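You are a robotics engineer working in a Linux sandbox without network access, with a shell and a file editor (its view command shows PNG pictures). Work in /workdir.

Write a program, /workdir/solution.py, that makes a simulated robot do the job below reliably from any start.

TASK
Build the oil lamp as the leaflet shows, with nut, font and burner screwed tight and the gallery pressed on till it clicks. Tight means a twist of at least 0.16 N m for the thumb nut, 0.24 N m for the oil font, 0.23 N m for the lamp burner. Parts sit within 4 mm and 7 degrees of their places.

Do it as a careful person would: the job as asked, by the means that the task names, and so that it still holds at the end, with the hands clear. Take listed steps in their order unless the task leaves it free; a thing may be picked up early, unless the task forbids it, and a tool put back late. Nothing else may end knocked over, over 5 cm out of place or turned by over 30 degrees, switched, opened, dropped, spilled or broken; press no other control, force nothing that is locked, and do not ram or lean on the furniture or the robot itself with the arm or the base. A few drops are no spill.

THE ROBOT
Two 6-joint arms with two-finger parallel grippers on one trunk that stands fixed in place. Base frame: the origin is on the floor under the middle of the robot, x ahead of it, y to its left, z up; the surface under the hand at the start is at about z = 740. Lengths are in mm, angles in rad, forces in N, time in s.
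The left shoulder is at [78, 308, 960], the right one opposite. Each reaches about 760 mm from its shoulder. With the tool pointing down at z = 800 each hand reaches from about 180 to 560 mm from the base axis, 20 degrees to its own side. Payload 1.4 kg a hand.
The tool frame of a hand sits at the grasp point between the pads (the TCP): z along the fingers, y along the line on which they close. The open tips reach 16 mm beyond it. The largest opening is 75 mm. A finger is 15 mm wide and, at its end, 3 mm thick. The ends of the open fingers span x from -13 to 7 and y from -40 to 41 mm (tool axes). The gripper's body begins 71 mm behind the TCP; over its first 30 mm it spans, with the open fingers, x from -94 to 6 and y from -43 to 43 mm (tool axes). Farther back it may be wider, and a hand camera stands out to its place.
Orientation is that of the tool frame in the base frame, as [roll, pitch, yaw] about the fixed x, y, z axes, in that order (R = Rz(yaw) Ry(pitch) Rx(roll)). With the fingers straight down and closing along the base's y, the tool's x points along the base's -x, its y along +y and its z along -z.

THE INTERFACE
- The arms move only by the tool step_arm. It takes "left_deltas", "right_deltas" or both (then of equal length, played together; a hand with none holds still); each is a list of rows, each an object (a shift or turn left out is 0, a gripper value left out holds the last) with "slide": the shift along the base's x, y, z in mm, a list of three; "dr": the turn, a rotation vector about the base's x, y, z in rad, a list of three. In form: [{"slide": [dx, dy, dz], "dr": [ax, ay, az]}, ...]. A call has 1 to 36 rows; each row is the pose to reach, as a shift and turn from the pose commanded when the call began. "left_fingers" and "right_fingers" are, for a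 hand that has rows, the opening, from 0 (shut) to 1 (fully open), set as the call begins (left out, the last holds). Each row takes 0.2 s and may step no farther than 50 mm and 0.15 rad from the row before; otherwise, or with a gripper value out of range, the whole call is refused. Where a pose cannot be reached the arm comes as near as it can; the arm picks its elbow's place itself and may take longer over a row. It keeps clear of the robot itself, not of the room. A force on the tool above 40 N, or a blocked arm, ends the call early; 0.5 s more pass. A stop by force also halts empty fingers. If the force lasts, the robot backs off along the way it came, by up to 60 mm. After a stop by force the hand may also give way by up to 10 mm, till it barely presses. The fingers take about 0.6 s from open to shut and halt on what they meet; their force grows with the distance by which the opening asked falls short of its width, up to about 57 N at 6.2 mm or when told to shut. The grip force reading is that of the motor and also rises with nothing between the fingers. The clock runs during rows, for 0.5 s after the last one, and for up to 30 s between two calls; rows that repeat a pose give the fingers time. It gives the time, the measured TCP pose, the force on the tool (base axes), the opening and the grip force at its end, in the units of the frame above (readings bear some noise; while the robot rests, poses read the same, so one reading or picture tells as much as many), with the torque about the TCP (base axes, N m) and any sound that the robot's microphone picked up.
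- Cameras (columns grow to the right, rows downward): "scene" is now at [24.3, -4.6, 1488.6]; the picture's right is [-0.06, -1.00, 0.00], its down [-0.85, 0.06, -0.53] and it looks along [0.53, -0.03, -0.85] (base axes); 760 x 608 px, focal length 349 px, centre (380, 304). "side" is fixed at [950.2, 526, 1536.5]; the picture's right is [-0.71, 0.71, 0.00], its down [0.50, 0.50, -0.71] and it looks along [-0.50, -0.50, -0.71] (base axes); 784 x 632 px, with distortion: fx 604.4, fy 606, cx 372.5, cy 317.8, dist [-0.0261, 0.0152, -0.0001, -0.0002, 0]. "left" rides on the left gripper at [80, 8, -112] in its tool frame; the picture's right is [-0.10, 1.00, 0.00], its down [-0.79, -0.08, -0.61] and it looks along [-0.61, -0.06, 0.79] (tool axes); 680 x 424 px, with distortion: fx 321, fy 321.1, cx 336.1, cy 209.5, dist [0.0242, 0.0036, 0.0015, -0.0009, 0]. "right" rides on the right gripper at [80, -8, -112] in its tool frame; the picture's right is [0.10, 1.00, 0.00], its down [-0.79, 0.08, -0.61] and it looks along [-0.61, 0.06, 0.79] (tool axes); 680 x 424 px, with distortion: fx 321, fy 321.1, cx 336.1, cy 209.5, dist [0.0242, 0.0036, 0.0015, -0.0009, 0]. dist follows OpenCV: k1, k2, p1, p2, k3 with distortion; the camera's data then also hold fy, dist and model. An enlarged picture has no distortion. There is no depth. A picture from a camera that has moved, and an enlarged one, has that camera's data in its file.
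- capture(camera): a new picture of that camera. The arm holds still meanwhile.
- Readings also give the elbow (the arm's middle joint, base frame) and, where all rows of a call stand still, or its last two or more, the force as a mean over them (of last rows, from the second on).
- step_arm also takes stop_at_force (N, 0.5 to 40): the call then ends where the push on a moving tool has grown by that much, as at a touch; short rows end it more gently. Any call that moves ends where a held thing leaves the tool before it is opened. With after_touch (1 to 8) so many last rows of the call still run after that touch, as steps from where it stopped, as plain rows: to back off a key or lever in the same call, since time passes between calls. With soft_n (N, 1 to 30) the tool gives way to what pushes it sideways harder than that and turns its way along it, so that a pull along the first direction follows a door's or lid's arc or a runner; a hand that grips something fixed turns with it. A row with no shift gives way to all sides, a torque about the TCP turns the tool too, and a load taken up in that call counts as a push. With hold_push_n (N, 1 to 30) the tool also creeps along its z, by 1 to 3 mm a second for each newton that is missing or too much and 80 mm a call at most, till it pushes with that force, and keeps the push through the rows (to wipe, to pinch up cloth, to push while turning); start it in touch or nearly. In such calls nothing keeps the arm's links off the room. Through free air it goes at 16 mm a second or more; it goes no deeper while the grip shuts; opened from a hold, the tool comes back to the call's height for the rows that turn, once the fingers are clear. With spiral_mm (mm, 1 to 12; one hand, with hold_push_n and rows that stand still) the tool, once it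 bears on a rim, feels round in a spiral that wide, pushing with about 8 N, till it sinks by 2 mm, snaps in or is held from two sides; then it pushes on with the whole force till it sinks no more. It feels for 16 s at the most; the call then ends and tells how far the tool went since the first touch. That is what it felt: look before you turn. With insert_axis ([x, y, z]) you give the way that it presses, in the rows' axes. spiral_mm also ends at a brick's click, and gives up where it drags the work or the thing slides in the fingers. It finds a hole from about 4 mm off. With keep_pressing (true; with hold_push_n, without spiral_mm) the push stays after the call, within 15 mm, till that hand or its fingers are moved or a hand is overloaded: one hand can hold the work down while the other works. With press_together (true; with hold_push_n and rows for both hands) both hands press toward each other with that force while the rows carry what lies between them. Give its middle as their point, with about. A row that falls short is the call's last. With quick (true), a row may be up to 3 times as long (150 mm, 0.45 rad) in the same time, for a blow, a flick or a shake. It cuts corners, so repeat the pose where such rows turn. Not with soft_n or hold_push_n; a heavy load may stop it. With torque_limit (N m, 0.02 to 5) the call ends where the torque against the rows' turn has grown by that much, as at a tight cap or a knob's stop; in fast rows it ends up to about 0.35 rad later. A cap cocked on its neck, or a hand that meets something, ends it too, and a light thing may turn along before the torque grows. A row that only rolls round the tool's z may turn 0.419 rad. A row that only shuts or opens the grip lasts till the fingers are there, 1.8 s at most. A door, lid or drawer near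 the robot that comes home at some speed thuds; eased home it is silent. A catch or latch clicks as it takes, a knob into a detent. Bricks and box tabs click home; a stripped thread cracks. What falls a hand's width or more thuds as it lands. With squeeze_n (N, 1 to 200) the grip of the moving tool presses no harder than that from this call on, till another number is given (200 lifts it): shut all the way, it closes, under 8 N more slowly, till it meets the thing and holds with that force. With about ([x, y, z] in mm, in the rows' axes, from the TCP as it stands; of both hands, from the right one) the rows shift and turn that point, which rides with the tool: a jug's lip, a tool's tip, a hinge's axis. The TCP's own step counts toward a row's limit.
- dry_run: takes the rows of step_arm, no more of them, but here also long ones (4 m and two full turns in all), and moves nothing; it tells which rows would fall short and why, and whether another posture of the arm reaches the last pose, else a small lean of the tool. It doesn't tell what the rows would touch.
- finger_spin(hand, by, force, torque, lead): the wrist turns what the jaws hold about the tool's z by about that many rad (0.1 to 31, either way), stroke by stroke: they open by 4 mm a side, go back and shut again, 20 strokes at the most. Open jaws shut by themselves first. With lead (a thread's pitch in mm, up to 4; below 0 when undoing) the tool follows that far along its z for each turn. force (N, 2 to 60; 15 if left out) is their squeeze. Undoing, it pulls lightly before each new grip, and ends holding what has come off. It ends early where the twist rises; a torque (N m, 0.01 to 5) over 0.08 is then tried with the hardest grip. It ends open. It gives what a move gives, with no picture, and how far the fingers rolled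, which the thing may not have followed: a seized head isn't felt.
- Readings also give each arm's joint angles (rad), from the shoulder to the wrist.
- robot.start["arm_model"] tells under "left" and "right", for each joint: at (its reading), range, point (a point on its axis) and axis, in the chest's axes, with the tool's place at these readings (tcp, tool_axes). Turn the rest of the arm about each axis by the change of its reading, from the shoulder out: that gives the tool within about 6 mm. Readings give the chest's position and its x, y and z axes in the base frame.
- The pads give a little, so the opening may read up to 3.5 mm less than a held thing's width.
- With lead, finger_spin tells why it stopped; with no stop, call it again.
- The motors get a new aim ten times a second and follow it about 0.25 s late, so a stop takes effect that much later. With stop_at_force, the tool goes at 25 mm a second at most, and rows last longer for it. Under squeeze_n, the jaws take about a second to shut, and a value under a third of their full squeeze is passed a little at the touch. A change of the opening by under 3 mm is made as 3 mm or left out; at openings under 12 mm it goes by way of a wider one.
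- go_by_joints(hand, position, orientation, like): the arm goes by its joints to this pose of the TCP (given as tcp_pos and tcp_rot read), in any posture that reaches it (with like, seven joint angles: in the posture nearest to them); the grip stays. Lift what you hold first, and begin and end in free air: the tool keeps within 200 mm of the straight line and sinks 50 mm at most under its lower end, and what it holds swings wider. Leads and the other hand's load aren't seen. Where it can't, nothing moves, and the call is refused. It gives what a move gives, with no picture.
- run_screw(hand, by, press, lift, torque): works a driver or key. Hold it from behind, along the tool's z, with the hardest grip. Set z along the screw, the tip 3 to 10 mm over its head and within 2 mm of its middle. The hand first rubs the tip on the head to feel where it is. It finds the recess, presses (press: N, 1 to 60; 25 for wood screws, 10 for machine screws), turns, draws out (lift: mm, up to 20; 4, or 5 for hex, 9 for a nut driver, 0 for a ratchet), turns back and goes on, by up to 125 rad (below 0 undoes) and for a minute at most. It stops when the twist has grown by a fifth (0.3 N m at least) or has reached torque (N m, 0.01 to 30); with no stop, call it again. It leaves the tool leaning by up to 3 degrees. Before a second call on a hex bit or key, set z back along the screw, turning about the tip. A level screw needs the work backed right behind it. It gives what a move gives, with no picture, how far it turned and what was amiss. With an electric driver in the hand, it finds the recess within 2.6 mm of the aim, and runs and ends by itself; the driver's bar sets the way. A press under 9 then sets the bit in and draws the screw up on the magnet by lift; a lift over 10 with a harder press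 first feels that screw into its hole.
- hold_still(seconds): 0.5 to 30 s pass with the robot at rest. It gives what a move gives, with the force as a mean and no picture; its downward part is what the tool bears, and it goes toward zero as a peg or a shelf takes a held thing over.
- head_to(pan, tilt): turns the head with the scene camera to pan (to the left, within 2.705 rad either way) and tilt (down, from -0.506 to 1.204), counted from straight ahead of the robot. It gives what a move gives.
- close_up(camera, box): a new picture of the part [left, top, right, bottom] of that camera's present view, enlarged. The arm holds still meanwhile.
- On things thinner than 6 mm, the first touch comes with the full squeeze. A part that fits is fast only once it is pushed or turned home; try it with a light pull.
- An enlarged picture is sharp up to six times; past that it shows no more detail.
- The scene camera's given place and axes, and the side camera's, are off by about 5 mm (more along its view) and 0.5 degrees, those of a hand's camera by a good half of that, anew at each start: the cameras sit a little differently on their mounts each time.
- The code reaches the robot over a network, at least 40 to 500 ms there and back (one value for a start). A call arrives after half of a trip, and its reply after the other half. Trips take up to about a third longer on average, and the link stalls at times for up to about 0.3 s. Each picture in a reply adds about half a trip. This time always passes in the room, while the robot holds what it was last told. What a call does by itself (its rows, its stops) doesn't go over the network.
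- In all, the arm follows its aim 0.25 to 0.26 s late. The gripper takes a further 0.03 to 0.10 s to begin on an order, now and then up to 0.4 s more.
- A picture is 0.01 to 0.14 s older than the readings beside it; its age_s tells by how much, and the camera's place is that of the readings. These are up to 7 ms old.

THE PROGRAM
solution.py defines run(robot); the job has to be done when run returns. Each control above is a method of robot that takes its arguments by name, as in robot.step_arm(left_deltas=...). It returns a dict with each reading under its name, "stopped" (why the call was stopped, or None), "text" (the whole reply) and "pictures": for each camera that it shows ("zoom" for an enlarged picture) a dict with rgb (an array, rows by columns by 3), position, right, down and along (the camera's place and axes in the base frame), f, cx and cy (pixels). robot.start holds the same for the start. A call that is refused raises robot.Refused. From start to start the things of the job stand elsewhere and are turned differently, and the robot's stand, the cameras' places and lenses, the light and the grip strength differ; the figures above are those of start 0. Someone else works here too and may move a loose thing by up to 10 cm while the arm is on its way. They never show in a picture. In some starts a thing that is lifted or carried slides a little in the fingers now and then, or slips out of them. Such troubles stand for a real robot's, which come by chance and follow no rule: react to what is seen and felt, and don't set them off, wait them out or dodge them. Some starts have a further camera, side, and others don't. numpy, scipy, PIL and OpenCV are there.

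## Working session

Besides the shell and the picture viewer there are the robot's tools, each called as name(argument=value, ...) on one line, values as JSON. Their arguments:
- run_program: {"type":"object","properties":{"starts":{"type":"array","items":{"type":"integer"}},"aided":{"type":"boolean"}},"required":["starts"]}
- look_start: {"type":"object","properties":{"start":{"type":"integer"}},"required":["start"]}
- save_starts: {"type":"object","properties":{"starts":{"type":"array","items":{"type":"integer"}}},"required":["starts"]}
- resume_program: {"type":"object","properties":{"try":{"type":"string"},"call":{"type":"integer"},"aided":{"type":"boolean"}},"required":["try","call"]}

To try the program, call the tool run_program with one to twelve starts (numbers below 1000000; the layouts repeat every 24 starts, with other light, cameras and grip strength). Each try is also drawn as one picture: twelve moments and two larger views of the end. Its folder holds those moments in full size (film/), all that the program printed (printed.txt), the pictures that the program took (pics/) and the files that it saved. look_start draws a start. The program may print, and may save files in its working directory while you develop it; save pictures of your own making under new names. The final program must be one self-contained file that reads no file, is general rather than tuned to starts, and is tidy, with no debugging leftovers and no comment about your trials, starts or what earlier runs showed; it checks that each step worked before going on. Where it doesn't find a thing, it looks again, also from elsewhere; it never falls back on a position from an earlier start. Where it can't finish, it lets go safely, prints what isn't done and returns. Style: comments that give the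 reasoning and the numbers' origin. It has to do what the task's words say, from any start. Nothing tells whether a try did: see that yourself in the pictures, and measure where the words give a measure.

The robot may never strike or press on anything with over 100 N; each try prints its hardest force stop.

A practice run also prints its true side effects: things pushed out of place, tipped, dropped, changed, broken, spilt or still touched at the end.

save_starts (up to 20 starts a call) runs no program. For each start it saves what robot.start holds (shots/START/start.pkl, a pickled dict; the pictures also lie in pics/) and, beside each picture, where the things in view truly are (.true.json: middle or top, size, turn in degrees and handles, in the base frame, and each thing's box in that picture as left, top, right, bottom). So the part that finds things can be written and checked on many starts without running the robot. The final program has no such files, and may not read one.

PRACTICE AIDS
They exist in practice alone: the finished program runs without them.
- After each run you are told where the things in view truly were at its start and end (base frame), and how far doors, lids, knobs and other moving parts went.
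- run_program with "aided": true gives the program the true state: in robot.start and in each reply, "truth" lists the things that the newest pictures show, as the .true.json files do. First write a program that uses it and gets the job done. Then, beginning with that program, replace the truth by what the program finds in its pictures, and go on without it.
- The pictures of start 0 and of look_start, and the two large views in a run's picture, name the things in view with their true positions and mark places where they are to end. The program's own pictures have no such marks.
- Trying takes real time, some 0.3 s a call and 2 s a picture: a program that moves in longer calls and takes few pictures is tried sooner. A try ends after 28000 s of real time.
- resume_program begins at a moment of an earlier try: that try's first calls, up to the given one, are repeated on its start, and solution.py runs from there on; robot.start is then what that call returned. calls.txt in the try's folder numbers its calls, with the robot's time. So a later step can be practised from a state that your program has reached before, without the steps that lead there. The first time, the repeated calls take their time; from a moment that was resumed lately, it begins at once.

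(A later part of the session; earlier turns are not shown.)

```bash
cd /workdir; cat src/7_rig.py src/9_planner.py
```

```text
# ---------------------------------------------------------------------------- moving and looking

FRICTION_LAG = 0.003        # rad by which a joint stops short of its command


def stated_pose(reply, hand):
    return pose(Rotation.from_euler('xyz', reply[hand + '_tcp_rot']).as_matrix(), reply[hand + '_tcp_pos'])


def between(A, B, steps):
    """The poses of a straight move from A to B, without A."""
    return [nudge(A, difference(B, A) * (k + 1) / steps) for k in range(steps)]


def steps_for(A, B, mm, rad):
    x = difference(B, A)
    return int(max(norm(x[3:]) / mm, norm(x[:3]) / rad)) + 1


class Rig:
    """The robot's controls, in terms of true poses."""

    def __init__(self, robot):
        self.robot = robot
        self.lens = {camera: View.of(camera, robot.start['pictures'][camera]) for camera in ('scene', *SIDE)}
        self.command = {hand: stated_pose(robot.start, hand) for hand in SIDE}
        self.world = World({hand: inv(self.command[hand]) @ self.lens[hand].stated for hand in SIDE})
        self.table = None
        self.bias = {hand: np.zeros(6) for hand in SIDE}
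        self.calibrated, self.clicked = set(), False
        self.note(robot.start)

    def note(self, reply):
        self.reply = reply
        for hand in SIDE:
            self.world.move_arm(hand, inverse(hand, stated_pose(reply, hand)))
            self.world.width[hand] = reply[hand + '_grip_width']

    def call(self, control, **arguments):
        try:
            reply = getattr(self.robot, control)(**arguments)
        except self.robot.Refused as refusal:
            raise Trouble(f'{control} was refused: {refusal}') from refusal
        self.clicked |= any('heard' in line and ('snap' in line or 'click' in line)
                            for line in reply.get('text', '').splitlines())
        if 'left_tcp_pos' in reply:
            self.note(reply)
        return reply

    def held(self, hand):
        return next(iter(self.world.borne_by(hand)), None)

    def balls(self, hand, opening=0):
        load = [part_balls(name, self.world.local[name]) for name in self.world.borne_by(hand)]
        return np.vstack(load + [hand_balls(self.world, hand, max(opening, self.world.width[hand]))])

    def space(self, hand, skip=()):
        return Space(self.world, self.table, hand, skip)

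    def take_over(self, hand):
        """Rows count from the robot's last command, which isn't known after a stop. A move by
        the joints to where the hand is makes it known again."""
        self.command[hand] = stated_pose(self.reply, hand)
        self.bias[hand] = np.zeros(6)
        self.call('go_by_joints', hand=hand, position=list(self.reply[hand + '_tcp_pos']),
                  orientation=list(self.reply[hand + '_tcp_rot']), like=list(self.reply[hand + '_joint angles']))

    def send(self, hand, poses, opening=None, **options):
        """Commands tool poses as the robot reads them."""
        rows = []
        for A, B in zip([self.command[hand], *poses], poses):
            rows += between(A, B, steps_for(A, B, 49, 0.148))
        if opening is not None:
            options[hand + '_fingers'] = float(np.clip(opening / 75, 0, 1))
        for first in range(0, len(rows), 36):
            chunk = rows[first:first + 36]
            deltas = [difference(T, self.command[hand]).tolist() for T in chunk]
            reply = self.call('step_arm', **{hand + '_deltas': [{'dr': x[:3], 'slide': x[3:]} for x in deltas]},
                              **options)
            self.command[hand] = chunk[-1]
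            stop = reply['stopped'] or ('it was out of reach' if 'out of reach' in reply['text'] else None)
            if stop:
                self.take_over(hand)
                if 'left the tool' in stop and self.held(hand):
                    self.world.forget(self.held(hand))
                raise Trouble(f'the {hand} arm stopped: {stop}')

    def aim(self, hand, q, before, push, point):
        """The command that brings the soft joints to q, against friction and the load's weight,
        and makes a point of the tool push down with so many N."""
        torques = joint_torques(hand, q, [0, 0, -push], point) - self.world.load_torques(hand, q)
        lag = FRICTION_LAG * np.clip((q - before) / 0.0008, -1, 1)
        return (q + self.bias[hand] + lag + torques / STIFFNESS).clip(LOWEST + 0.01, HIGHEST - 0.01)

    def follow(self, hand, path, push=0.0, point=TIPS, **options):
        """Leads the joints through some readings, one a row."""
        steps = zip(path, [self.world.q[hand], *path], np.broadcast_to(push, len(path)))
        self.send(hand, [forward(hand, self.aim(hand, *step, point)) for step in steps], **options)

    def sweep(self, hand, postures, pace=50, **options):
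        """Straight joint moves that ease in and out, at up to pace mm a row."""
        path = []
        for a, b in zip([self.world.q[hand], *postures], postures):
            tools = forward(hand, np.linspace(a, b, 9))
            count = sum(max(norm(x[3:]) / pace, norm(x[:3]) / 0.15) for x in map(difference, tools[1:], tools))
            t = np.linspace(0, 1, int(1.3 * count) + 2)[1:, None]
            path += list(a + (b - a) * (t + 3 * t ** 2 - 2 * t ** 3) / 2)
        self.follow(hand, path, **options)

    def way(self, hand, start, goals, opening=None, margin=24):
        """The postures that lead round all obstacles to a goal, or to the first of some that the
        hand can get to."""
        space, balls = self.space(hand), self.balls(hand, opening or 0)
        for goal in np.atleast_2d(goals)[:30:5]:
            for share in (1, 0.35):
                path = space.route(start, goal, balls, share * margin)
                if path is not None:
                    return path
        raise Trouble(f'the {hand} arm finds no way')

    def travel(self, hand, goals, opening=None, margin=24):
        """Goes that way; with a load, at half the pace. If need be, an idle arm makes room."""
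        other = OTHER[hand]
        try:
            path = self.way(hand, self.world.q[hand], goals, opening, margin)
        except Trouble:
            if self.parked(other) or self.held(other):
                raise
            self.sweep(other, self.way(other, self.world.q[other], PARKED))
            path = self.way(hand, self.world.q[hand], goals, opening, margin)
        self.sweep(hand, path, 25 if self.held(hand) else 50, opening=opening)

    def hop(self, hand, T, height):
        """Lifts a heavy load, carries it and sets it down at the tool pose T, all in one call: the
        arm gives by up to 100 mm under it, and at rest the robot takes that for being blocked."""
        world, part = self.world, PARTS[self.held(hand)]
        stops = [self.reading_for(hand, U) for U in (up(height) @ world.pose(hand), up(height) @ T, T)]
        postures = np.array([world.q[hand], stops[0], *self.way(hand, *stops[:2], margin=45), stops[2]])
        lengths = norm(np.diff(postures, axis=0) * SWING)
        lengths[[0, -1]] = lengths.sum() / 6        # up and down, it goes slowly
        along = np.r_[0, np.cumsum(lengths)] / lengths.sum()
        path = np.transpose([np.interp(np.arange(-2, 31) / 27, along, column) for column in postures.T])
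        resting = np.r_[0.7, 0.4, 0.15, np.zeros(26), 0.15, 0.4, 0.7, 1]     # the table's share of the weight
        self.follow(hand, path, 9.81 * part.kg * resting, apply(world.local[self.held(hand)], part.mass_centre))

    def park(self, hand):
        if not self.parked(hand):
            self.travel(hand, PARKED)

    def parked(self, hand):
        return np.abs(self.world.q[hand] - PARKED).max() < 0.05

    def reading_for(self, hand, T):
        q = self.world.reading_for(hand, T)
        if not in_range(q, 0.01):
            raise Trouble(f'the {hand} arm falls short')
        return q

    def glide(self, hand, T, pace=15, **options):
        """Moves the tool straight to a true pose, at so many mm a row."""
        A, B = forward(hand, self.world.q[hand]), forward(hand, self.reading_for(hand, T))
        self.follow(hand, inverse(hand, np.array(between(A, B, steps_for(A, B, pace, 0.08)))), **options)

    def settle(self, hand, T, point, within, tries=6):
        """Brings a point of the tool to where it is in the pose T. Each call ends a few mrad
        off at random, so it tries again, and learns what the misses have in common."""
        for _ in range(tries):
            miss = norm((apply(T, point) - apply(self.world.pose(hand), point)) * [1, 1, 0.6])
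            if miss < within:
                return
            goal = self.reading_for(hand, T)
            self.glide(hand, T)
            gain = 0.5 if miss < 4 else 0.25
            self.bias[hand] = (self.bias[hand] + gain * (goal - self.world.q[hand])).clip(-0.025, 0.025)

    def fingers(self, hand, opening, squeeze=200):
        """Opens or shuts the grip where the hand is, and ends any push of the arm."""
        self.follow(hand, [self.world.q[hand]] * 3, opening=opening, squeeze_n=squeeze)

    def back_off(self, hand):
        """Draws an empty hand away from what it is near, along the freest of some lines."""
        tool = self.world.pose(hand)
        back, top = -tool[:3, 2], EYE[2, :3]
        ways = unit(np.array([back + 0.3 * top, back, top, back * [1, 1, 0] + 0.1 * top, tool[:3, 0]]))
        steps = np.array([4, 9, 15, 22, 30, 40, 50])
        readings = self.space(hand).readings(shift(steps[:, None, None] * ways) @ tool)
        gaps = self.space(hand).clearance(readings, self.balls(hand), 12)
        merit = np.where(in_range(readings), gaps + 4 * gaps.clip(None, 2), -20).sum(0) - np.arange(len(ways))
        best = merit.argmax()
        reached = steps[np.cumprod(in_range(readings[:, best])) > 0]
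        if len(reached):
            self.glide(hand, shift(reached[-1] * ways[best]) @ tool)

    def picture(self, camera, point=None, radius=None):
        """The camera's whole view, or so many mm round a point enlarged."""
        if point is None:
            view = View.of(camera, self.call('capture', camera=camera)['pictures'][camera])
        else:
            lens = self.lens[camera]
            X = apply(inv(self.world.eye(lens)), point)
            half = lens.size * np.clip(radius * lens.f[0] / max(X[2], 1) / lens.size[1], 1 / 12, 1 / 2)
            middle = lens.project(X).clip(half, lens.size - half)
            box = np.r_[middle - half, middle + half].tolist()
            view = View.of(camera, self.call('close_up', camera=camera, box=box)['pictures']['zoom'])
        if camera in SIDE:
            self.world.move_arm(camera, inverse(camera, view.stated @ inv(self.world.mount[camera])))
        return view

    def look(self, camera, point=None, radius=None):
        return self.world.observe(self.picture(camera, point, radius))


# ---------------------------------------------------------------------------- choosing how

SPINS = np.arange(32) * np.pi / 16
LIFT = 30       # mm over the table at which a part is taken up or brought down
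OVER = 14       # mm over the lamp's top at which a part comes in

# A hold is the tool's pose in the part's frame. A Goal lists poses for the part, with their
# values, from which the tool must be able to rise so far.
Goal = namedtuple('Goal', 'poses values rise')
Plan = namedtuple('Plan', 'merit hand grip hold rise tools')


def despun(hold):
    """The parts are round, so a hold is as good from any side. This is the one from azimuth 0."""
    return spin(-azimuth_of(hold)) @ hold


def trim_gaps(part, holds, width):
    """From the shut fingers to a part's spokes or knob."""
    if not part.trim:
        return np.full(holds.shape[:-2], 9.0)
    finger = FINGER_BALLS + [0, width / 2, 0, 0]
    return part_gaps(part, EYE, moved(holds, np.vstack([finger, finger * [1, -1, 1, 1]])), 9, part.trim)


class Planner:
    """Chooses hands, grips and places. It leaves out the other arm, which can make way."""

    def __init__(self, rig):
        self.rig, self.world = rig, rig.world
        self.lane = None        # from where the base stands to where it is to go
        self.failures, self.rng = 0, np.random.default_rng(0)

    def whim(self, shape):
        """Chance added to the merits, so that a way that has failed isn't taken again and again."""
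        return self.rng.normal(0, min(self.failures, 3), shape)

    def loose(self):
        return [name for name in self.world.borne_by(None) if PARTS[name].seat]

    def picks(self, hand, name, skip):
        """For each grip of a part: the best hold at each lean, their merits, and the rise."""
        world, part = self.world, PARTS[name]
        T, space = world.pose(name), self.rig.space(hand, [OTHER[hand], *skip])
        upright = tilt_of(T) < 0.3
        # A fallen part may have its grip so low that only the fingers' very ends get there.
        grips = part.grips[:1] if upright else part.grips + [Grip(part.grips[0].height, part.grips[0].width, 12.5)]
        tilts = np.arange(-28, 65, 6) * DEG if upright else np.arange(-180, 180, 6) * DEG
        for rank, grip in enumerate(grips):
            holds = grip.tool(EYE, np.arctan2(T[2, 1], T[2, 0]) + SPINS, tilts[:, None])
            tools = T @ holds
            rise = max(45, apply(T, part.skin[:, :3])[:, 2].max() - apply(T, [0, 0, grip.height])[2] + 35)
            if world.parent[name] == 'base':
                rise = max(rise, world.lamp_top(name) + OVER - world.local[name][2, 3])
            slope = np.abs(tools[..., 2, 1])
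            usable = (slope < 0.25) & (tools[..., 2, 2] < -0.3) & (trim_gaps(part, holds, grip.width) > 3)
            merits = np.full(usable.shape, -np.inf)
            merits[usable] = space.merit(tools[usable], hand_balls(world, hand, grip.opening), (0, 12, rise / 2, rise))
            # At a lean of 26 degrees the wrist is midway in its range, on the table and the lamp.
            merits -= 20 * slope + 2 * bool(rank) + upright * 0.1 * np.abs(tilts[:, None] / DEG - 26)
            merits += self.whim(merits.shape)
            best = np.arange(len(tilts)), merits.argmax(1)
            good = np.isfinite(merits[best])
            if good.any():
                yield grip, holds[best][good], merits[best][good], rise

    def put(self, hand, name, holds, merits, opening, goal, skip=()):
        """The best pair of a hold and a goal's pose: its merit, the hold's number, and the pose.
        Room is worth 6 at the most, so pairs of low value need not be tried."""
        space, balls = self.rig.space(hand, [OTHER[hand], name, *skip]), hand_balls(self.world, hand, opening)
        tools = goal.poses @ despun(holds)[:, None]
        values = merits[:, None] + goal.values + self.whim(len(goal.values))
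        pairs = np.argwhere(tools[..., 2, 2] < -0.2)
        pairs = pairs[in_range(space.readings(tools[tuple(pairs.T)]))]
        pairs = pairs[np.argsort(-values[tuple(pairs.T)])]
        best = -np.inf, None, None
        for first in range(0, len(pairs), 200):
            chunk = tuple(pairs[first:first + 200].T)
            if values[chunk][0] + 6 < best[0]:
                break
            total = values[chunk] + space.merit(tools[chunk], balls, np.linspace(0, goal.rise, 4))
            k = total.argmax()
            if total[k] > best[0]:
                best = total[k], chunk[0][k], goal.poses[chunk[1][k]]
        return best

    def plan(self, name, goal_for, skip=()):
        """The best way to take a part so that it can be put at its goal, or None."""
        plans = []
        for hand in SIDE:
            goal = goal_for(hand, name)
            for grip, holds, merits, rise in self.picks(hand, name, skip):
                merit, k, T = self.put(hand, name, holds, merits, grip.opening, goal, skip)
                if T is not None:
                    tools = [up(np.linspace(0, rise, 4)) @ self.world.pose(name) @ holds[k],
                             up(np.linspace(0, goal.rise, 4)) @ T @ despun(holds[k])]
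                    plans.append(Plan(merit, hand, grip, holds[k], rise, np.vstack(tools)))
        return max(plans, key=lambda plan: plan.merit, default=None)

    def place_for(self, hand, goal_for):
        """Where to put a part as it truly lies in the fingers."""
        name = self.rig.held(hand)
        T = self.put(hand, name, inv(self.world.local[name])[None], np.zeros(1),
                     min(75, self.world.width[hand] + 16), goal_for(hand, name))[2]
        if T is None:
            raise Trouble(f'the {name} cannot be put down as it is held')
        return T

    def blocker(self, name, goal_for):
        """The loose part that is most in the way of moving another, if any is."""
        others = [other for other in self.loose() if other != name]
        plan = self.plan(name, goal_for, others)
        if plan is None:
            return None
        balls = hand_balls(self.world, plan.hand, plan.grip.opening)

        def gap(other):
            space = self.rig.space(plan.hand, {OTHER[plan.hand], *PARTS} - {other})
            return space.clearance(space.readings(plan.tools), balls, 50, True).min()

        return min(others, key=gap, default=None)

    def on_lamp(self, hand, name):
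        """Low on the rod there may be no room for the hand; from there the part can slide down."""
        part = PARTS[name]
        drops, spins = grid(np.arange(0, 81 if part.seat < 110 else 1, 8), SPINS).T
        return Goal(self.world.pose('base') @ up(part.rest + drops) @ spin(spins), -0.05 * drops,
                    self.world.lamp_top(name) + OVER - part.rest)

    def on_site(self, hand, name):
        return Goal(pose(rz(SPINS), [*self.lane[1], TABLE]), 0 * SPINS, LIFT)

    def on_table(self, hand, name):
        """A free spot. Best the part is set down upright; else so that it falls upright, or
        onto its side with its foot away from the arm, from where the next grip gets it up."""
        part = PARTS[name]
        spots, values = self.free_spots(hand, name)
        tilts = np.arange(-174, 181, 6) * DEG
        rests = np.array([[part.resting_tilt(abs(wrap(tilt + d))) for d in (0, -0.1, 0.1)] for tilt in tilts])
        left = np.minimum(rests, np.pi - rests).max(1) if part.reversible else rests.max(1)
        k, j, azimuth = grid(range(len(spots)), range(len(tilts)), SPINS[::2]).T
        k, j = k.astype(int), j.astype(int)
        away = -np.sin(tilts[j]) * np.cos(azimuth - heading(hand, spots[k]))
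        return Goal(part.lying(rz(azimuth) @ ry(tilts[j]), spots[k]),
                    values[k] - 30 * left[j] - 8 * np.abs(np.abs(tilts) - rests[:, 0])[j] + 3 * away, LIFT)

    def off_lane(self, xy, lane):
        """The distance from the way that the base's plate sweeps; its corners are 92 mm out."""
        start, end = lane
        share = ((xy - start) @ (end - start) / max(norm(end - start), 1) ** 2).clip(0, 1)
        return norm(xy - start - np.multiply.outer(share, end - start)) - PARTS['base'].radius

    def free_spots(self, hand, name):
        """A few spots with room for a part and the fingers, well within reach, with their values."""
        world, part = self.world, PARTS[name]
        xy = self.rig.table.points(20, 40 + part.reach)
        room = np.min([part_gaps(PARTS[other], world.pose(other), joined(joined(xy, TABLE + 10), 0)[:, None], 130)
                       for other in world.local if other != name], 0)
        if self.lane is not None:
            room = np.minimum(room, self.off_lane(xy, self.lane) - 15)
        room -= part.radius if abs(world.pose(name)[2, 2]) > 0.95 else 1.3 * part.reach
        values = (0.15 * room.clip(None, 50) - 0.006 * norm(xy - world.middle(name)[:2])
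                  - 0.04 * (np.abs(distance(hand, xy) - 410) - 60).clip(0) - 50 * (room < 10))
        chosen = []
        for k in np.argsort(-values):
            if len(chosen) < 5 and all(norm(xy[k] - xy[j]) > 60 for j in chosen):
                chosen.append(k)
        return xy[chosen], values[chosen] - values.max()

    def in_lane(self, lane):
        return [name for name in self.world.borne_by(None) if name not in ('base', 'leaflet')
                and self.off_lane(self.world.middle(name)[:2], lane) < PARTS[name].radius + 8]

    def choose_site(self):
        """Each arm must reach the finished lamp's top and have room to watch it. They do so best 410
        to 450 mm from their shoulders, and hardly beyond 490. Each thing to be moved costs 1."""
        world = self.world
        start = world.pose('base')[:2, 3]

        def cost(xy):
            near, far = sorted(distance(hand, xy) for hand in SIDE)
            awkward = 0.04 * (max(far - 450, 0) + max(410 - near, 0)) + 0.2 * max(far - 490, 0)
            if norm(xy - start) < 1:
                return awkward
            if self.rig.table.margin(xy) < 100 or 'block' in self.in_lane((xy, xy)):
                return np.inf
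            return awkward + 1.5 + len(self.in_lane((start, xy))) + 0.002 * norm(xy - start)

        site = min([start, *grid(np.arange(340.0, 481, 10), np.arange(-120.0, 121, 10))], key=cost)
        self.lane = np.array([start, site])

    def strokes(self, name):
        """The hand and the lean that can turn a part farthest at a go, and the azimuths of that arc."""
        world, grip = self.world, PARTS[name].grips[0]
        options = []
        for hand in SIDE:
            space, balls = self.rig.space(hand, [OTHER[hand], name]), hand_balls(world, hand, grip.opening)
            azimuths = heading(hand, world.middle(name)) + np.arange(2, -2, -0.1)
            for tilt in np.arange(0, 50, 5) * DEG:
                tools = grip.tool(world.pose(name), azimuths, tilt)
                free = space.room(np.array([tools, up(25) @ tools]), balls) > 0
                ends = np.flatnonzero(np.diff(np.r_[0, free, 0])).reshape(-1, 2)
                options += [(0.1 * (last - first) - 2 * tilt + self.whim(()) / 5, hand, tilt, azimuths[first:last])
                            for first, last in ends]
        if not options:
            raise Trouble(f'no hand can turn the {name}')
        return max(options, key=lambda option: option[0])[1:]

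    def watch_postures(self, hand, point, tool):
        """For the idle hand, to see a point from the side while the other goes down to a pose;
        the best first. Across the worker's line of sight it shows what the worker cannot tell."""
        space = self.rig.space(hand)
        space.make_way(self.world.reading_for(OTHER[hand], tool))
        postures, choices = space.viewpoints(point, [270, 320, 380, 440], [0.2, 0.35, 0.5], 30)
        azimuth, far, elevation, roll = choices.T
        cost = (np.abs(np.abs(wrap(azimuth - azimuth_of(tool))) - 1.3) + np.abs(far - 330) / 400 + elevation
                + 0.1 * np.abs(roll) + 0.1 * norm(postures - self.world.q[hand])
                + (0.4 - SIDE[hand] * np.sin(azimuth)).clip(0))        # on its own side, it is out of the way
        return postures[np.argsort(cost + self.whim(len(cost)) / 10)]
```

```bash
cd /workdir; cat src/4_world.py src/6_space.py; cat dev/wrap.py
```

```text
# ---------------------------------------------------------------------------- what is where

# The errors of an arm, as they showed against things at known places: for each joint an offset,
# a sag per N m, a backlash and a drift with the posture; then the pose of its foot and of its
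# camera. Here are their usual values and their spread from start to start.
OFFSET, SAG, PLAY, DRIFT, FOOT, LENS = [slice(6 * k, 6 * k + 6) for k in range(6)]
DRIFT_SPREAD = np.array([0.05, 0.03, 0.04, 0.06, 0.07, 0.06]) * DEG
ARM_USUAL = np.r_[np.zeros(6), np.array([0, 0.05, 0.05, 0.3, 0.9, 0, 0.11, 0, 0, 0, 0.05, 0.04]) * DEG,
                  np.zeros(7), -0.8 * DEG, np.zeros(10)]
ARM_SPREAD = np.r_[np.array([1.5, 1, 1, 2.5, 2.5, 2.5, 0, 0.03, 0.06, 0.2, 0.5, 0,
                             0.04, 0.02, 0.02, 0.02, 0.04, 0.03]) * DEG, DRIFT_SPREAD,
                   0.5 * DEG, 0.6 * DEG, 0, 10, 10, 4, [0.3 * DEG] * 3, [3] * 3]


class World:
    """An extended Kalman filter over the errors of the arms and cameras and the poses of the
    things. A thing's pose is kept in the frame of what bears it: the table (None), a hand or
    the base. So a held part and the lamp are known to each other far better than to the room."""

    def __init__(self, mounts):
        self.mount = mounts
        self.slot, count = {}, 0
        for key in [*SIDE, 'scene', *PARTS]:
            self.slot[key] = slice(count, count + (36 if key in SIDE else 6))
            count = self.slot[key].stop
        self.P = np.zeros((count, count))
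        self.error = {hand: ARM_USUAL.copy() for hand in SIDE} | {'scene': np.zeros(6)}
        self.local, self.parent, self.last_seen = {}, {}, {}
        self.q, self.width = {}, {}
        self.play = {hand: np.zeros(6) for hand in SIDE}
        for hand in SIDE:
            self.widen(hand, ARM_SPREAD)
        self.widen('scene', [0.6 * DEG] * 3 + [7] * 3)

    def widen(self, key, spread):
        self.P[self.slot[key], self.slot[key]] += np.diag(np.square(spread))

    def loosen(self, name, tilt=0.0, turn=0.0, side=0.0, axial=0.0):
        """Allows for a thing having moved, in its own axes."""
        self.widen(name, [tilt, tilt, turn * bool(PARTS[name].period), side, side, axial])

    def stray(self, name, across, high=0.0):
        """Allows for a thing having moved across the table, however it lies."""
        axes = self.pose(name)[:3, :3]
        self.P[self.slot[name], self.slot[name]][3:, 3:] += axes.T @ np.diag([across, across, high]) ** 2 @ axes

    def jostle(self, name, mm):
        """Allows for a thing having been touched, where it lies or on the lamp."""
        flat = abs(self.pose(name)[2, 2]) > 0.999 and self.parent[name] is None
        self.loosen(name, tilt=0 if flat else 0.02 * mm, turn=0.015 * mm)
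        self.stray(name, mm, 0 if flat else mm / 3)

    def forget(self, name):
        if name in self.local:
            self.last_seen[name] = self.middle(name)
        self.P[self.slot[name]] = self.P[:, self.slot[name]] = 0
        self.local.pop(name, None)
        self.parent.pop(name, None)

    def put(self, name, T, parent=None, **spread):
        local = inv(self.pose(parent)) @ T
        self.forget(name)
        self.local[name], self.parent[name] = local, parent
        self.loosen(name, **spread)

    def turn_over(self, name):
        """Takes the other end of a reversible part for its foot."""
        self.put(name, self.pose(name) @ pose(rx(np.pi), 2 * PARTS[name].middle), self.parent[name])
        self.jostle(name, 3)

    def middle(self, name):
        return apply(self.pose(name), PARTS[name].middle)

    def on_axis(self, height):
        return apply(self.pose('base'), [0, 0, height])

    def on_lamp(self, name):
        return inv(self.pose('base')) @ self.pose(name)

    def lamp_top(self, without=None):
        return max([PARTS['base'].height] + [self.local[name][2, 3] + PARTS[name].height
                                             for name in self.borne_by('base') if name != without])

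    def borne_by(self, parent):
        return [name for name in self.local if self.parent[name] == parent]

    def move_arm(self, hand, q):
        """Takes a new reading: the backlash changes sides, and the drift is drawn anew in part."""
        step = q - self.q.get(hand, q)
        self.q[hand] = q
        self.play[hand] = np.clip(self.play[hand] - step / 0.002, -1, 1)
        kept = np.exp(-np.abs(step) / 0.05 - norm(step) / 0.5)
        self.error[hand][DRIFT] *= kept
        k = self.slot[hand].start + np.arange(36)[DRIFT]
        self.P[k] *= kept[:, None]
        self.P[:, k] *= kept
        self.P[k, k] += (1 - kept ** 2) * DRIFT_SPREAD ** 2

    def load_torques(self, hand, q):
        return sum((joint_torques(hand, q, [0, 0, -9.81 * PARTS[name].kg],
                                  apply(self.local[name], PARTS[name].mass_centre))
                    for name in self.borne_by(hand)), np.zeros(6))

    def foot(self, hand):
        p = shoulder(hand) - [0, 0, 40]
        return shift(p) @ step_of(self.error[hand][FOOT]) @ shift(-p)

    def joint_error(self, hand, q):
        """True less read joint angles, and the torques that bend the arm."""
        e = self.error[hand]
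        torques = weight_torques(*linkage(hand, q + e[OFFSET])) + self.load_torques(hand, q)
        return e[OFFSET] + e[SAG] * torques + e[PLAY] * self.play[hand] + e[DRIFT], torques

    def reading_for(self, hand, T):
        """The joint readings at which the tool truly is at T."""
        q = inverse(hand, inv(self.foot(hand)) @ T)
        return q - self.joint_error(hand, q - self.error[hand][OFFSET])[0]

    def pose(self, key):
        if key is None:
            return EYE
        if key in SIDE:
            return self.foot(key) @ forward(key, self.q[key] + self.joint_error(key, self.q[key])[0])
        return self.pose(self.parent[key]) @ self.local[key]

    def frame(self, key):
        """A pose, with its twist per unit of each entry of the state."""
        J = np.zeros((6, len(self.P)))
        if key is None:
            return EYE, J
        if key in SIDE:
            error, torques = self.joint_error(key, self.q[key])
            T, points, axes = linkage(key, self.q[key] + error)
            foot = self.foot(key)
            points, axes = apply(foot, points), axes @ foot[:3, :3].T
            S = np.c_[axes, np.cross(points, axes)].T
            J[:, self.slot[key]][:, :30] = np.c_[S, S * torques, S * self.play[key], S,
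                                                 twists(points[0] - [0, 0, 40])]
            return foot @ T, J
        T, J = self.frame(self.parent[key])
        T = T @ self.local[key]
        J[:, self.slot[key]] = twists(T[:3, 3], T[:3, :3])
        return T, J

    def camera(self, camera, stated=None):
        """The same for a camera; the head's stays put, and needs its stated pose."""
        if camera == 'scene':
            T, J = nudge(stated, self.error['scene']), self.frame(None)[1]
            J[:, self.slot['scene']] = twists(T[:3, 3])
            return T, J
        T, J = self.frame(camera)
        T = T @ self.mount[camera] @ step_of(self.error[camera][LENS])
        J[:, self.slot[camera]][:, LENS] = twists(T[:3, 3], T[:3, :3])
        return T, J

    def eye(self, view):
        return self.camera(view.camera, view.stated)[0]

    def screens(self, view):
        """By name, the pieces that can hide something, in the camera's frame."""
        back = inv(self.eye(view))
        out = {hand: placed(hand_pieces(self.width[hand]) + [(CAMERA, EYE)] * (hand != view.camera),
                            back @ self.pose(hand))
               + placed(arm_pieces(hand, self.q[hand]), back @ self.foot(hand)) for hand in SIDE}
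        return out | {name: placed(PARTS[name].pieces, back @ self.pose(name))
                      for name in self.local if not PARTS[name].glass}

    def outlines(self, view, names, most):
        """For the things in sight: the outline, and its nudge per unit of the state."""
        C, Jc = self.camera(view.camera, view.stated)
        screens, out = self.screens(view), {}
        owners = np.array([key for key, pieces in screens.items() for _ in pieces])
        pieces = [piece for pieces in screens.values() for piece in pieces]
        centres = np.array([apply(T, shape.centre) for shape, T in pieces])
        spans = np.array([shape.reach for shape, _ in pieces]) / norm(centres)
        spans = np.where(spans < 1, np.arcsin(spans.clip(0, 1)), np.pi)
        for name in names:
            part = PARTS[name]
            T, J = self.frame(name)
            seen = inv(C) @ T
            middle = apply(seen, part.middle)
            if not view.inside(middle, -1.5 * part.reach * view.f[0] / max(middle[2], 20)):
                continue
            apart = np.arccos((unit(centres) @ unit(middle)).clip(-1, 1))
            near = (apart < spans + np.arcsin(min(1, part.reach / norm(middle)))) & (owners != name)
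            outline = Outline(view, part.pieces, seen, [pieces[k] for k in np.flatnonzero(near)], most)
            if len(outline) >= FEWEST_POINTS:
                out[name] = outline, np.linalg.solve(twists(T[:3, 3], C[:3, :3]), J - Jc)
        return out

    def pair_up(self, view, names):
        """Finds each outline roughly, in as wide a window as its uncertainty asks for. Of the
        likely places it takes those that agree best with one error of the camera."""
        found, sure = [], []
        for name, (outline, J) in self.outlines(view, names, 50).items():
            middle = outline.X.mean(0)
            H = outline.slopes(np.array([middle, middle]), np.eye(2)) @ J
            spread = np.sqrt(np.diag(H @ self.P @ H.T).max())
            if spread < 2:
                sure.append(name)
            span = np.arange(0, min(3.2 * spread + 5, 160), 2.0)
            moves = grid(*[np.r_[-span[:0:-1], span]] * 2)
            score = outline.scan(np.c_[moves * middle[2] / view.f, 0 * moves[:, 0]])
            score = (score - min(np.median(score), 0.15)) * min(1, len(outline) / 50) ** 0.5
            square = score.reshape(2 * len(span) - 1, -1).astype(np.float32)
            peaks = np.flatnonzero((square == cv2.dilate(square, np.ones((3, 3)))).ravel()
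                                   & (score > max(0.1, score.max() / 2)))
            peaks = peaks[np.argsort(-score[peaks])[:25]]
            if len(peaks):
                found.append((name, H, moves[peaks], score[peaks], 1.5 + 0.02 * np.ptp(outline.uv, axis=0).max()))
        if not found:
            return sure, []
        found.sort(key=lambda entry: -entry[3][0])
        H = np.vstack([entry[1] for entry in found])
        prior = H @ self.P @ H.T + np.diag(np.repeat([entry[4] for entry in found], 2) ** 2)
        seeds = sorted((-score, i, j) for i, entry in enumerate(found) for j, score in enumerate(entry[3][:3]))
        best = 0, []
        for _, first, choice in seeds[:20]:
            mean, C, total, pairs = np.zeros(len(H)), prior, 0, []
            for i in sorted(range(len(found)), key=lambda i: i != first):
                name, slopes, moves, scores, _ = found[i]
                k = slice(2 * i, 2 * i + 2)
                weight, miss = np.linalg.inv(C[k, k]), moves - mean[k]
                chi = (miss @ weight * miss).sum(1)
                gain = np.where(chi < 16, scores - 0.012 * chi, -1)
                j = choice if i == first else gain.argmax()
                if gain[j] >= 0.1:
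                    total += gain[j] ** 2
                    pairs.append((name, slopes / 2, moves[j] / 2))      # good to 2 pixels
                    K = C[:, k] @ weight
                    mean, C = mean + K @ miss[j], C - K @ C[k]
            if total > best[0]:
                best = total, pairs
        return list(dict.fromkeys([pair[0] for pair in best[1]] + sure)), [pair[1:] for pair in best[1]]

    def observe(self, view, names=None, least=1):
        """Fits the state to a picture, unless fewer than least things fit then. Gives, for each
        thing that it should show, the share of the outline that lies on edges."""
        names = list(self.local) if names is None else names
        errors, poses = {key: e.copy() for key, e in self.error.items()}, dict(self.local)

        def move_to(x):
            self.error = {key: e + x[self.slot[key]] for key, e in errors.items()}
            self.local = {name: T @ step_of(x[self.slot[name]]) for name, T in poses.items()}

        def solve(rows, x):
            H = np.vstack([row[0] for row in rows])
            miss = np.concatenate([row[1] for row in rows]) + H @ x
            S = H @ self.P @ H.T + np.eye(len(miss))
            K = np.linalg.solve(S, H @ self.P).T
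            move_to(K @ miss)
            return K @ miss, K @ H

        x, gain = np.zeros(len(self.P)), np.zeros_like(self.P)
        paired, rows = self.pair_up(view, names)
        if rows:
            x = solve(rows, x)[0]
        for tolerance in TOLERANCES:
            rows = []
            for outline, J in self.outlines(view, paired, 150).values():
                share, information, pull = outline.match(tolerance)
                if share > 0.35:
                    # However sharp the fit, the shapes and lenses leave this much doubt.
                    doubt = np.r_[[0.002] * 3, 0.08, 0.08, 0.1 + 0.002 * outline.T[2, 3]]
                    C = np.linalg.inv(information + np.diag([0.1] * 3 + [1e-5] * 3))
                    whiten = np.linalg.inv(np.linalg.cholesky(C + np.diag(doubt ** 2)))
                    rows.append((whiten @ J, whiten @ C @ pull))
            if not rows:
                break
            x, gain = solve(rows, x)
        shares = {name: outline.match(1.3)[0] for name, (outline, _) in self.outlines(view, names, 150).items()}
        if rows and fitting(shares) >= least:
            self.P = self.P - gain @ self.P
            self.P = (self.P + self.P.T) / 2
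        else:
            move_to(0 * x)
        return shares


# ---------------------------------------------------------------------------- room to move

def finger_balls():
    """Balls (x, y, z, radius) that fill a finger whose pad lies at y = 0."""
    balls = []
    for z in (14.2, 9, 4, -2, -9, -17, -26, -36, -47, -58):
        r = np.interp(z, *FINGER_SECTIONS[:, :2].T) / 2
        back = np.interp(z, [-50, -30, -18, 0, 16], [-90, -45, -30, -15, -5])       # with its slide
        balls += [(x, r, z, r) for x in np.linspace(back + r, 7 - r, int((7 - back) / max(5, 1.7 * r)) + 1)]
    return np.array(balls)


FINGER_BALLS = finger_balls()
# The palm, the wrist's motor and the bar that carries the camera.
BODY_BALLS = np.vstack([grid(np.linspace(-81, -7, 6), np.linspace(-30, 30, 5), [-84], [15]),
                        grid([-44], [0], [-115, -140, -166], [34]),
                        [(x, 0, -105 - 0.17 * x, 11) for x in range(0, 80, 15)]])
# Balls along the arm, as shares of the way from one of its bends to the next.
ARM_BEND = np.array([0] * 4 + [1] + [2] * 5 + [3] * 2 + [4])
ARM_SHARE = np.array([0, 0.25, 0.5, 0.75, 0, 0, 0.2, 0.4, 0.6, 0.8, 0, 0.5, 0.75])[:, None]
SWING = np.array([550, 450, 400, 260, 200, 130])        # about the mm that the hand sweeps per rad
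PARKED = np.array([0, -0.3, 1.6, 0.7, 0, 0])            # high up, and out of the head's sight


def moved(T, balls):
    return joined(balls[..., :3] @ np.swapaxes(T[..., :3, :3], -1, -2) + T[..., None, :3, 3], balls[..., 3])


def hand_balls(world, hand, width):
    finger = FINGER_BALLS + [0, width / 2, 0, 0]
    camera = joined(world.mount[hand][:3, 3] + [7, 0, -10], 21)
    return np.vstack([finger, finger * [1, -1, 1, 1], BODY_BALLS, camera])


def part_balls(name, T):
    return moved(T, joined(PARTS[name].skin[:, :3], 1))


def arm_balls(joints, axes):
    corners = bends(joints, axes)
    return joined(corners[..., ARM_BEND, :] * (1 - ARM_SHARE) + corners[..., ARM_BEND + 1, :] * ARM_SHARE, 50)


def trunk_gaps(balls):
    """To the robot's shelf, its arms' pedestals and its mast. It stays 29 mm away from them by
    itself, and would cut short a move that comes nearer; 6 mm more allow for the arm's errors."""
    x, y, z, r = np.moveaxis(np.abs(balls), -1, 0)
    shelf = np.sqrt((x - 150).clip(0) ** 2 + (y - 430).clip(0) ** 2 + (z - 830).clip(0) ** 2)
    pedestal = np.hypot((np.hypot(x - 60, y - 300) - 55).clip(0), (z - 1010).clip(0))
    return np.minimum(np.minimum(shelf, pedestal), np.hypot(x, y) - 40) - r - 35


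def part_gaps(part, T, balls, far, pieces=None):
    """For each row of balls, its least gap to a part at T; gaps over far don't matter."""
    pieces, gaps = pieces or part.pieces, np.full(balls.shape[:-1], float(far))
    x, y, z = apply(T, part.middle)
    span = part.reach + far + balls[..., 3]
    near = (np.abs(balls[..., 0] - x) < span) & (np.abs(balls[..., 1] - y) < span) & (balls[..., 2] - z < span)
    if near.any():
        X = balls[near]
        gaps[near] = np.min([shape.gap(apply(inv(T @ P), X[:, :3])) for shape, P in pieces], 0) - X[:, 3]
    return gaps.min(-1)


class Space:
    """What one arm has to keep clear of, but for the things or the arm named in skip."""

    def __init__(self, world, table, hand, skip=()):
        self.world, self.table, self.hand = world, table, hand
        self.foot, self.error = world.foot(hand), world.joint_error(hand, world.q[hand])[0]
        self.things = {name: world.pose(name) for name in world.local
                       if name not in skip and world.parent[name] != hand}
        self.other_arm = np.zeros((0, 4))
        if OTHER[hand] not in skip:
            self.make_way(world.q[OTHER[hand]])

    def make_way(self, reading):
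        """Keeps clear of the other arm in a posture."""
        other = OTHER[self.hand]
        tool, *arm = linkage(other, reading + self.world.joint_error(other, reading)[0])
        rough_hand = np.array([(-5, 0, -10, 55), (-45, 0, -70, 70), (-44, 0, -150, 45), (75, 0, -118, 45)])
        load = [joined(apply(self.world.local[name], PARTS[name].middle), PARTS[name].reach)
                for name in self.world.borne_by(other)]
        balls = np.vstack([moved(tool, np.vstack([rough_hand, *load])), arm_balls(*arm)])
        self.other_arm = np.vstack([self.other_arm, moved(self.world.foot(other), balls)])

    def readings(self, tools):
        return inverse(self.hand, inv(self.foot) @ tools) - self.error

    def clearance(self, readings, balls, far, grazing=False):
        """The least gap to anything in each posture, for the arm and these balls on its tool.
        When grazing, the table counts only if more than the very fingertips touch it."""
        q = readings.reshape(-1, 6)
        tools, *arm = linkage(self.hand, q + self.error)
        balls_now = np.concatenate([moved(self.foot @ tools, balls), moved(self.foot, arm_balls(*arm))], 1)
        z, r = balls_now[..., 2] - TABLE, balls_now[..., 3]
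        gaps = np.where((z - 1.3 * r).min(1) > -2.5, far, -1) if grazing else (z - r).min(1)
        # A railing with tall posts runs 45 mm beyond the table's right edge. On the left there
        # is only another table, of which nothing is known.
        across = (balls_now[..., :2] - self.table.T[:2, 3]) @ self.table.T[:2, 1]
        gaps = np.minimum(gaps, (self.table.half[1] + np.minimum(25 + across, 80 - across) - r).min(1))
        low, high = balls_now.min(1)[:, :3] - 50, balls_now.max(1)[:, :3] + 50
        for name, T in self.things.items():
            middle = apply(T, PARTS[name].middle)
            near = norm(middle - middle.clip(low, high)) < PARTS[name].reach + far
            if near.any():
                gaps[near] = np.minimum(gaps[near], part_gaps(PARTS[name], T, balls_now[near], far))
        if len(self.other_arm):
            few = balls_now[:, ::-3]
            apart = cdist(few[..., :3].reshape(-1, 3), self.other_arm[:, :3]) - self.other_arm[:, 3]
            gaps = np.minimum(gaps, (apart.min(1).reshape(len(q), -1) - few[..., 3]).min(1))
        gaps[trunk_gaps(moved(forward(self.hand, q), balls[::-2])).min(1) < 0] = -1
        return gaps.clip(None, far).reshape(readings.shape[:-1])

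    def room(self, tools, balls, far=6):
        """The least gap along each of some short moves: tools holds their steps as its first
        axis. Moves that can't be reached get -1."""
        readings = self.readings(tools)
        gaps = np.where(in_range(readings).all(0), far, -1.0)
        for step in readings:
            still_free = gaps > 0
            if still_free.any():
                gaps[still_free] = np.minimum(gaps[still_free], self.clearance(step[still_free], balls, far, True))
        return gaps

    def merit(self, tools, balls, heights):
        """Of coming down on each of the tool poses through some heights: for a wide gap, a
        straight wrist and an elbow that has reach to spare."""
        paths = np.array([up(height) @ tools for height in heights])
        gaps, q = self.room(paths, balls), self.readings(paths)
        strain = 2 * norm(q[0, ..., 4:]) + 10 * (CRANK + 0.6 - q[..., 2].min(0)).clip(0)
        return np.where(gaps > 0.5, gaps - strain, -np.inf)

    def route(self, start, goal, balls, margin):
        """Postures that lead to the goal in straight joint moves, or None. It is the shortest
        way over some poses above and behind both ends, whose legs are checked as they come up."""
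        ends = np.array([start, goal])
        rng, nodes = np.random.default_rng(0), [ends]
        for q in ends:
            rise, back, tip = grid([0, 40, 90, 150, 260], [0, 70, 160], [0, 0.4]).T
            tools = shift(np.outer(back, -rz(q[0])[:, 0])) @ up(rise) @ forward(self.hand, q)
            tools[:, :3, :3] = rz(q[0]) @ ry(-tip) @ rz(-q[0]) @ tools[:, :3, :3]
            nodes += [inverse(self.hand, tools[1:]), q + rng.normal(0, 70, (12, 6)) / SWING,
                      [np.r_[q[0], PARKED[1:]]]]
        nodes = np.vstack(nodes + [PARKED])
        gaps = self.clearance(nodes, balls, margin)
        nodes = np.vstack([ends, nodes[2:][in_range(nodes[2:]) & (gaps[2:] > 0.7 * margin)]])

        def free(a, b):
            q = np.linspace(a, b, int(np.abs((b - a) * SWING).sum() / 16) + 3)
            # An end may lie nearer to something; the full margin is due 200 mm from it.
            due = gaps[:2] - 1.5 + np.abs((q[:, None] - ends) * SWING).sum(2) * margin / 200
            due = due.min(1).clip(None, 0.7 * margin)
            return all((self.clearance(q[k::3], balls, margin) >= due[k::3]).all() for k in range(3))

        cost, checked = cdist(nodes * SWING, nodes * SWING) + 40, set()
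        for _ in range(250):
            before = dijkstra(cost, indices=1, return_predecessors=True)[1]
            if before[0] < 0:
                break
            path = [0]
            while path[-1] != 1:
                path.append(before[path[-1]])
            for leg in zip(path, path[1:]):
                if leg not in checked and not free(*nodes[list(leg)]):
                    cost[leg] = cost[leg[::-1]] = np.inf
                    break
                checked.add(leg)
            else:
                return nodes[path[1:]]
        return None

    def viewpoints(self, point, distances, elevations, margin):
        """Postures from which the hand's camera sees a point above its fingers, each with its
        (azimuth from the point, distance, elevation, roll)."""
        choices = grid(np.arange(-np.pi, np.pi, 0.2), distances, elevations, [0, 0.7, -0.7, 1.4, -1.4])
        azimuth, far, elevation, roll = choices.T
        sight = lean(azimuth + np.pi, np.pi / 2 - elevation)
        R = sight @ rz(roll) @ ry(0.33)         # the fingertips show 0.56 rad off the tool's z
        q = self.readings(pose(R, point - far[:, None] * sight[..., 2] - R @ self.world.mount[self.hand][:3, 3]))
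        good = in_range(q, 0.12) & (np.abs(q[:, 0]) < 1.7)
        if good.any():
            good[good] = self.clearance(q[good], hand_balls(self.world, self.hand, 75), margin) >= margin
        return q[good], choices[good]


"""dev wrapper round lamp.py: logs, snapshots, checkpoints"""
import os; os.environ['OPENBLAS_NUM_THREADS']='1'
import sys,pickle,copy,traceback,time,importlib.util,shutil
shutil.copy('/workdir/lamp.py','lamp_used.py')
spec=importlib.util.spec_from_file_location('lamp','lamp_used.py'); lamp=importlib.util.module_from_spec(spec); sys.modules['lamp']=lamp; spec.loader.exec_module(lamp)
from lamp import *
np.set_printoptions(precision=1,suppress=True,linewidth=200); cv2.setNumThreads(1)
NAME={'lamp base':'base','foot dome':'dome','black ring':'black ring','lamp stem':'stem','brass ring':'brass ring','glass bead':'bead','brass cup':'cup','shade holder':'holder','round wick':'wick','flame spreader':'spreader','glass chimney':'chimney','lamp shade':'shade','shade crown':'crown','thumb nut':'nut','oil font':'font','lamp burner':'burner'}
class S: calls=0; pics=0; truth={}; t=0; job=None; stop=None; hook=None; cpu=0
LOG=open('log.txt','w'); SNAP=open('snaps.pkl','wb')
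def log(*a): print(f'{S.calls:4d} {S.t:5.0f}',*a,file=LOG,flush=True)
def where(skip=2):
    return '/'.join(f.name for f in traceback.extract_stack()[:-skip] if 'lamp_used' in f.filename and f.name not in('attempt','build','run','<listcomp>','<lambda>'))
class Spy:
    def __init__(s,robot): s.r=robot; s.start=robot.start; s.Refused=robot.Refused
    def __getattr__(s,k):
        def f(**kw):
            S.calls+=1; r=getattr(s.r,k)(**kw); S.t=r.get('time_s',S.t); S.pics+=len(r.get('pictures') or {})
            for t in r.get('truth',[]): S.truth[NAME.get(t['name'],t['name'])]=t
            if k=='step_arm':
                h='left' if 'left_deltas' in kw else 'right'; extra=[l for l in r['text'].split('\n') if l and not l.startswith(('left_','right_','time','chest','head','left joints','right joints','truth'))]
                log('  mv',h[0],len(kw[h+'_deltas']),where(),'F',np.array(r[h+'_force']),'Mz',r[h+'_ft_torque'][2],'w',r[h+'_grip_width'],r[h+'_grasp_force'],*extra)
            return r
        return f
def terr(W,n):
    t=S.truth.get(n)
    if t is None or n not in W.local: return ''
    return f"err {W.middle(n)-t['centre']} tilt {tilt_of(W.pose(n))/DEG:.1f}/{t['tilt']}"
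def light(W):
    c=copy.copy(W); c.P=W.P.astype(np.float32)
    for k in('error','local','parent','q','width','play'): setattr(c,k,copy.deepcopy(getattr(W,k)))
    return c
def patch(cls,name):
    def deco(f):
        old=getattr(cls,name); setattr(cls,name,lambda *a,**k:f(old,*a,**k))
    return deco
@patch(Rig,'picture')
def _(old,s,*a,**k):
    v=old(s,*a,**k); v.number=S.calls; return v
@patch(World,'observe')
def _(old,W,view,names=None,least=1):
    b=light(W); r=old(W,view,names,least); w=where(); a=light(W); a.P=None
    pickle.dump(dict(n=S.calls,pic=view.number,cam=view.camera,tag=w,W=b,after=a,names=names,shares=r,truth=dict(S.truth)),SNAP); SNAP.flush()
    d={n:W.middle(n)-b.middle(n) for n in r}
    log(f'LOOK#{view.number}',view.camera,w,' '.join(f'{n[:5]}:{x:.2f}' for n,x in r.items()),'| max move',max([(round(float(norm(x)),1),n) for n,x in d.items()],default=''),*[f'| {n} {np.round(W.on_lamp(n)[:3,3],1)} {W.on_lamp(n)[:2,2]/DEG}' for n in r if W.parent[n] in SIDE and n!='base' and norm(W.on_lamp(n)[:2,3])<30])
    return r
@patch(Job,'pick')
def _(old,J,n,plan):
    H=despun(plan.hold); log('PICK',n,plan.hand,f'tilt {np.arctan2(H[0,2],-H[2,2])/DEG:.0f} merit {plan.merit:.1f} rise {plan.rise:.0f}',J.world.pose(n)[:3,3],terr(J.world,n)); old(J,n,plan)
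    log('HELD',n,(J.world.local[n]@plan.hold)[:3,3],rotvec((J.world.local[n]@plan.hold)[:3,:3])/DEG,terr(J.world,n))
@patch(Rig,'settle')
def _(old,R,h,T,point,within,tries=6):
    c=S.calls; old(R,h,T,point,within,tries); log('  settled',S.calls-c,apply(T,point)-apply(R.world.pose(h),point),'bias',R.bias[h]*1e3)
@patch(Job,'turn')
def _(old,J,h,n,*a):
    a0=azimuth_of(J.world.pose(h)); k=len(J.felt); r=old(J,h,n,*a); t=S.truth.get(n,{}); b=S.truth.get('base',{})
    log('TURN',n,r,np.round(np.array(J.felt[k:])*100).astype(int),f'med {np.median(J.felt[:30]):.2f}',f'{(a0-azimuth_of(J.world.pose(h))+.5)%(2*np.pi)-.5:.2f} z {J.world.local[n][2,3]:.1f} yaw {yaw_of(J.world.pose(n))/DEG:.0f} true',t.get('foot_top_z'),t.get('yaw'),'base',b.get('centre'),b.get('yaw'),b.get('tilt')); return r
@patch(Job,'inspect')
def _(old,J,h,n):
    old(J,h,n); T=J.world.on_lamp(n); log('SITS',n,T[:3,3]-[0,0,PARTS[n].seat],T[:2,2]/DEG,terr(J.world,n),'base',terr(J.world,'base'))
@patch(Job,'attempt')
def _(old,J,step,*a):
    r=old(J,step,*a); tag=a[0] if a else step.__name__; log('==== DONE' if r else '==== FAILED',tag,f'cpu {time.process_time():.0f}')
    robot,J.rig.robot=J.rig.robot,None; rep=J.rig.reply; J.rig.reply={k:v for k,v in rep.items() if k!='pictures'}
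    lens=J.rig.lens; J.rig.lens={c:View(v.camera,v.stated,v.f,v.c,v.rgb[...,:0]) for c,v in lens.items()}
    pickle.dump((J,S.calls),open(f'cp_{tag}.pkl','wb')); J.rig.robot=robot
    if tag==S.stop: raise SystemExit
    return r
def say(*a):
    if a[0].startswith('Trouble'):
        w='/'.join(f.name for f in traceback.extract_tb(sys.exc_info()[2])[1:] if 'lamp_used' in f.filename); print(S.calls,*a,'@',w); log('!!!!',*a,'@',w)
    elif not a[0].endswith('is on.'): print(*a)
lamp.print=say
def go(robot,stop=None,resume=None):
    S.stop=stop
    try:
        if resume is None: return lamp.run(Spy(robot))
        J,S.calls=pickle.load(open(resume,'rb')); J.rig.robot=Spy(robot); J.rig.note(robot.start); tag=resume.split('cp_')[1][:-4]
        for h in SIDE: J.rig.take_over(h)
        if tag=='prepare': J.attempt(J.site_base)
        for n in ORDER[ORDER.index(tag)+1 if tag in ORDER else 0:]:
            if not J.attempt(J.add,n): break
        J.attempt(J.finish)
    except SystemExit: pass
    finally: print('calls',S.calls,'t',S.t)
```

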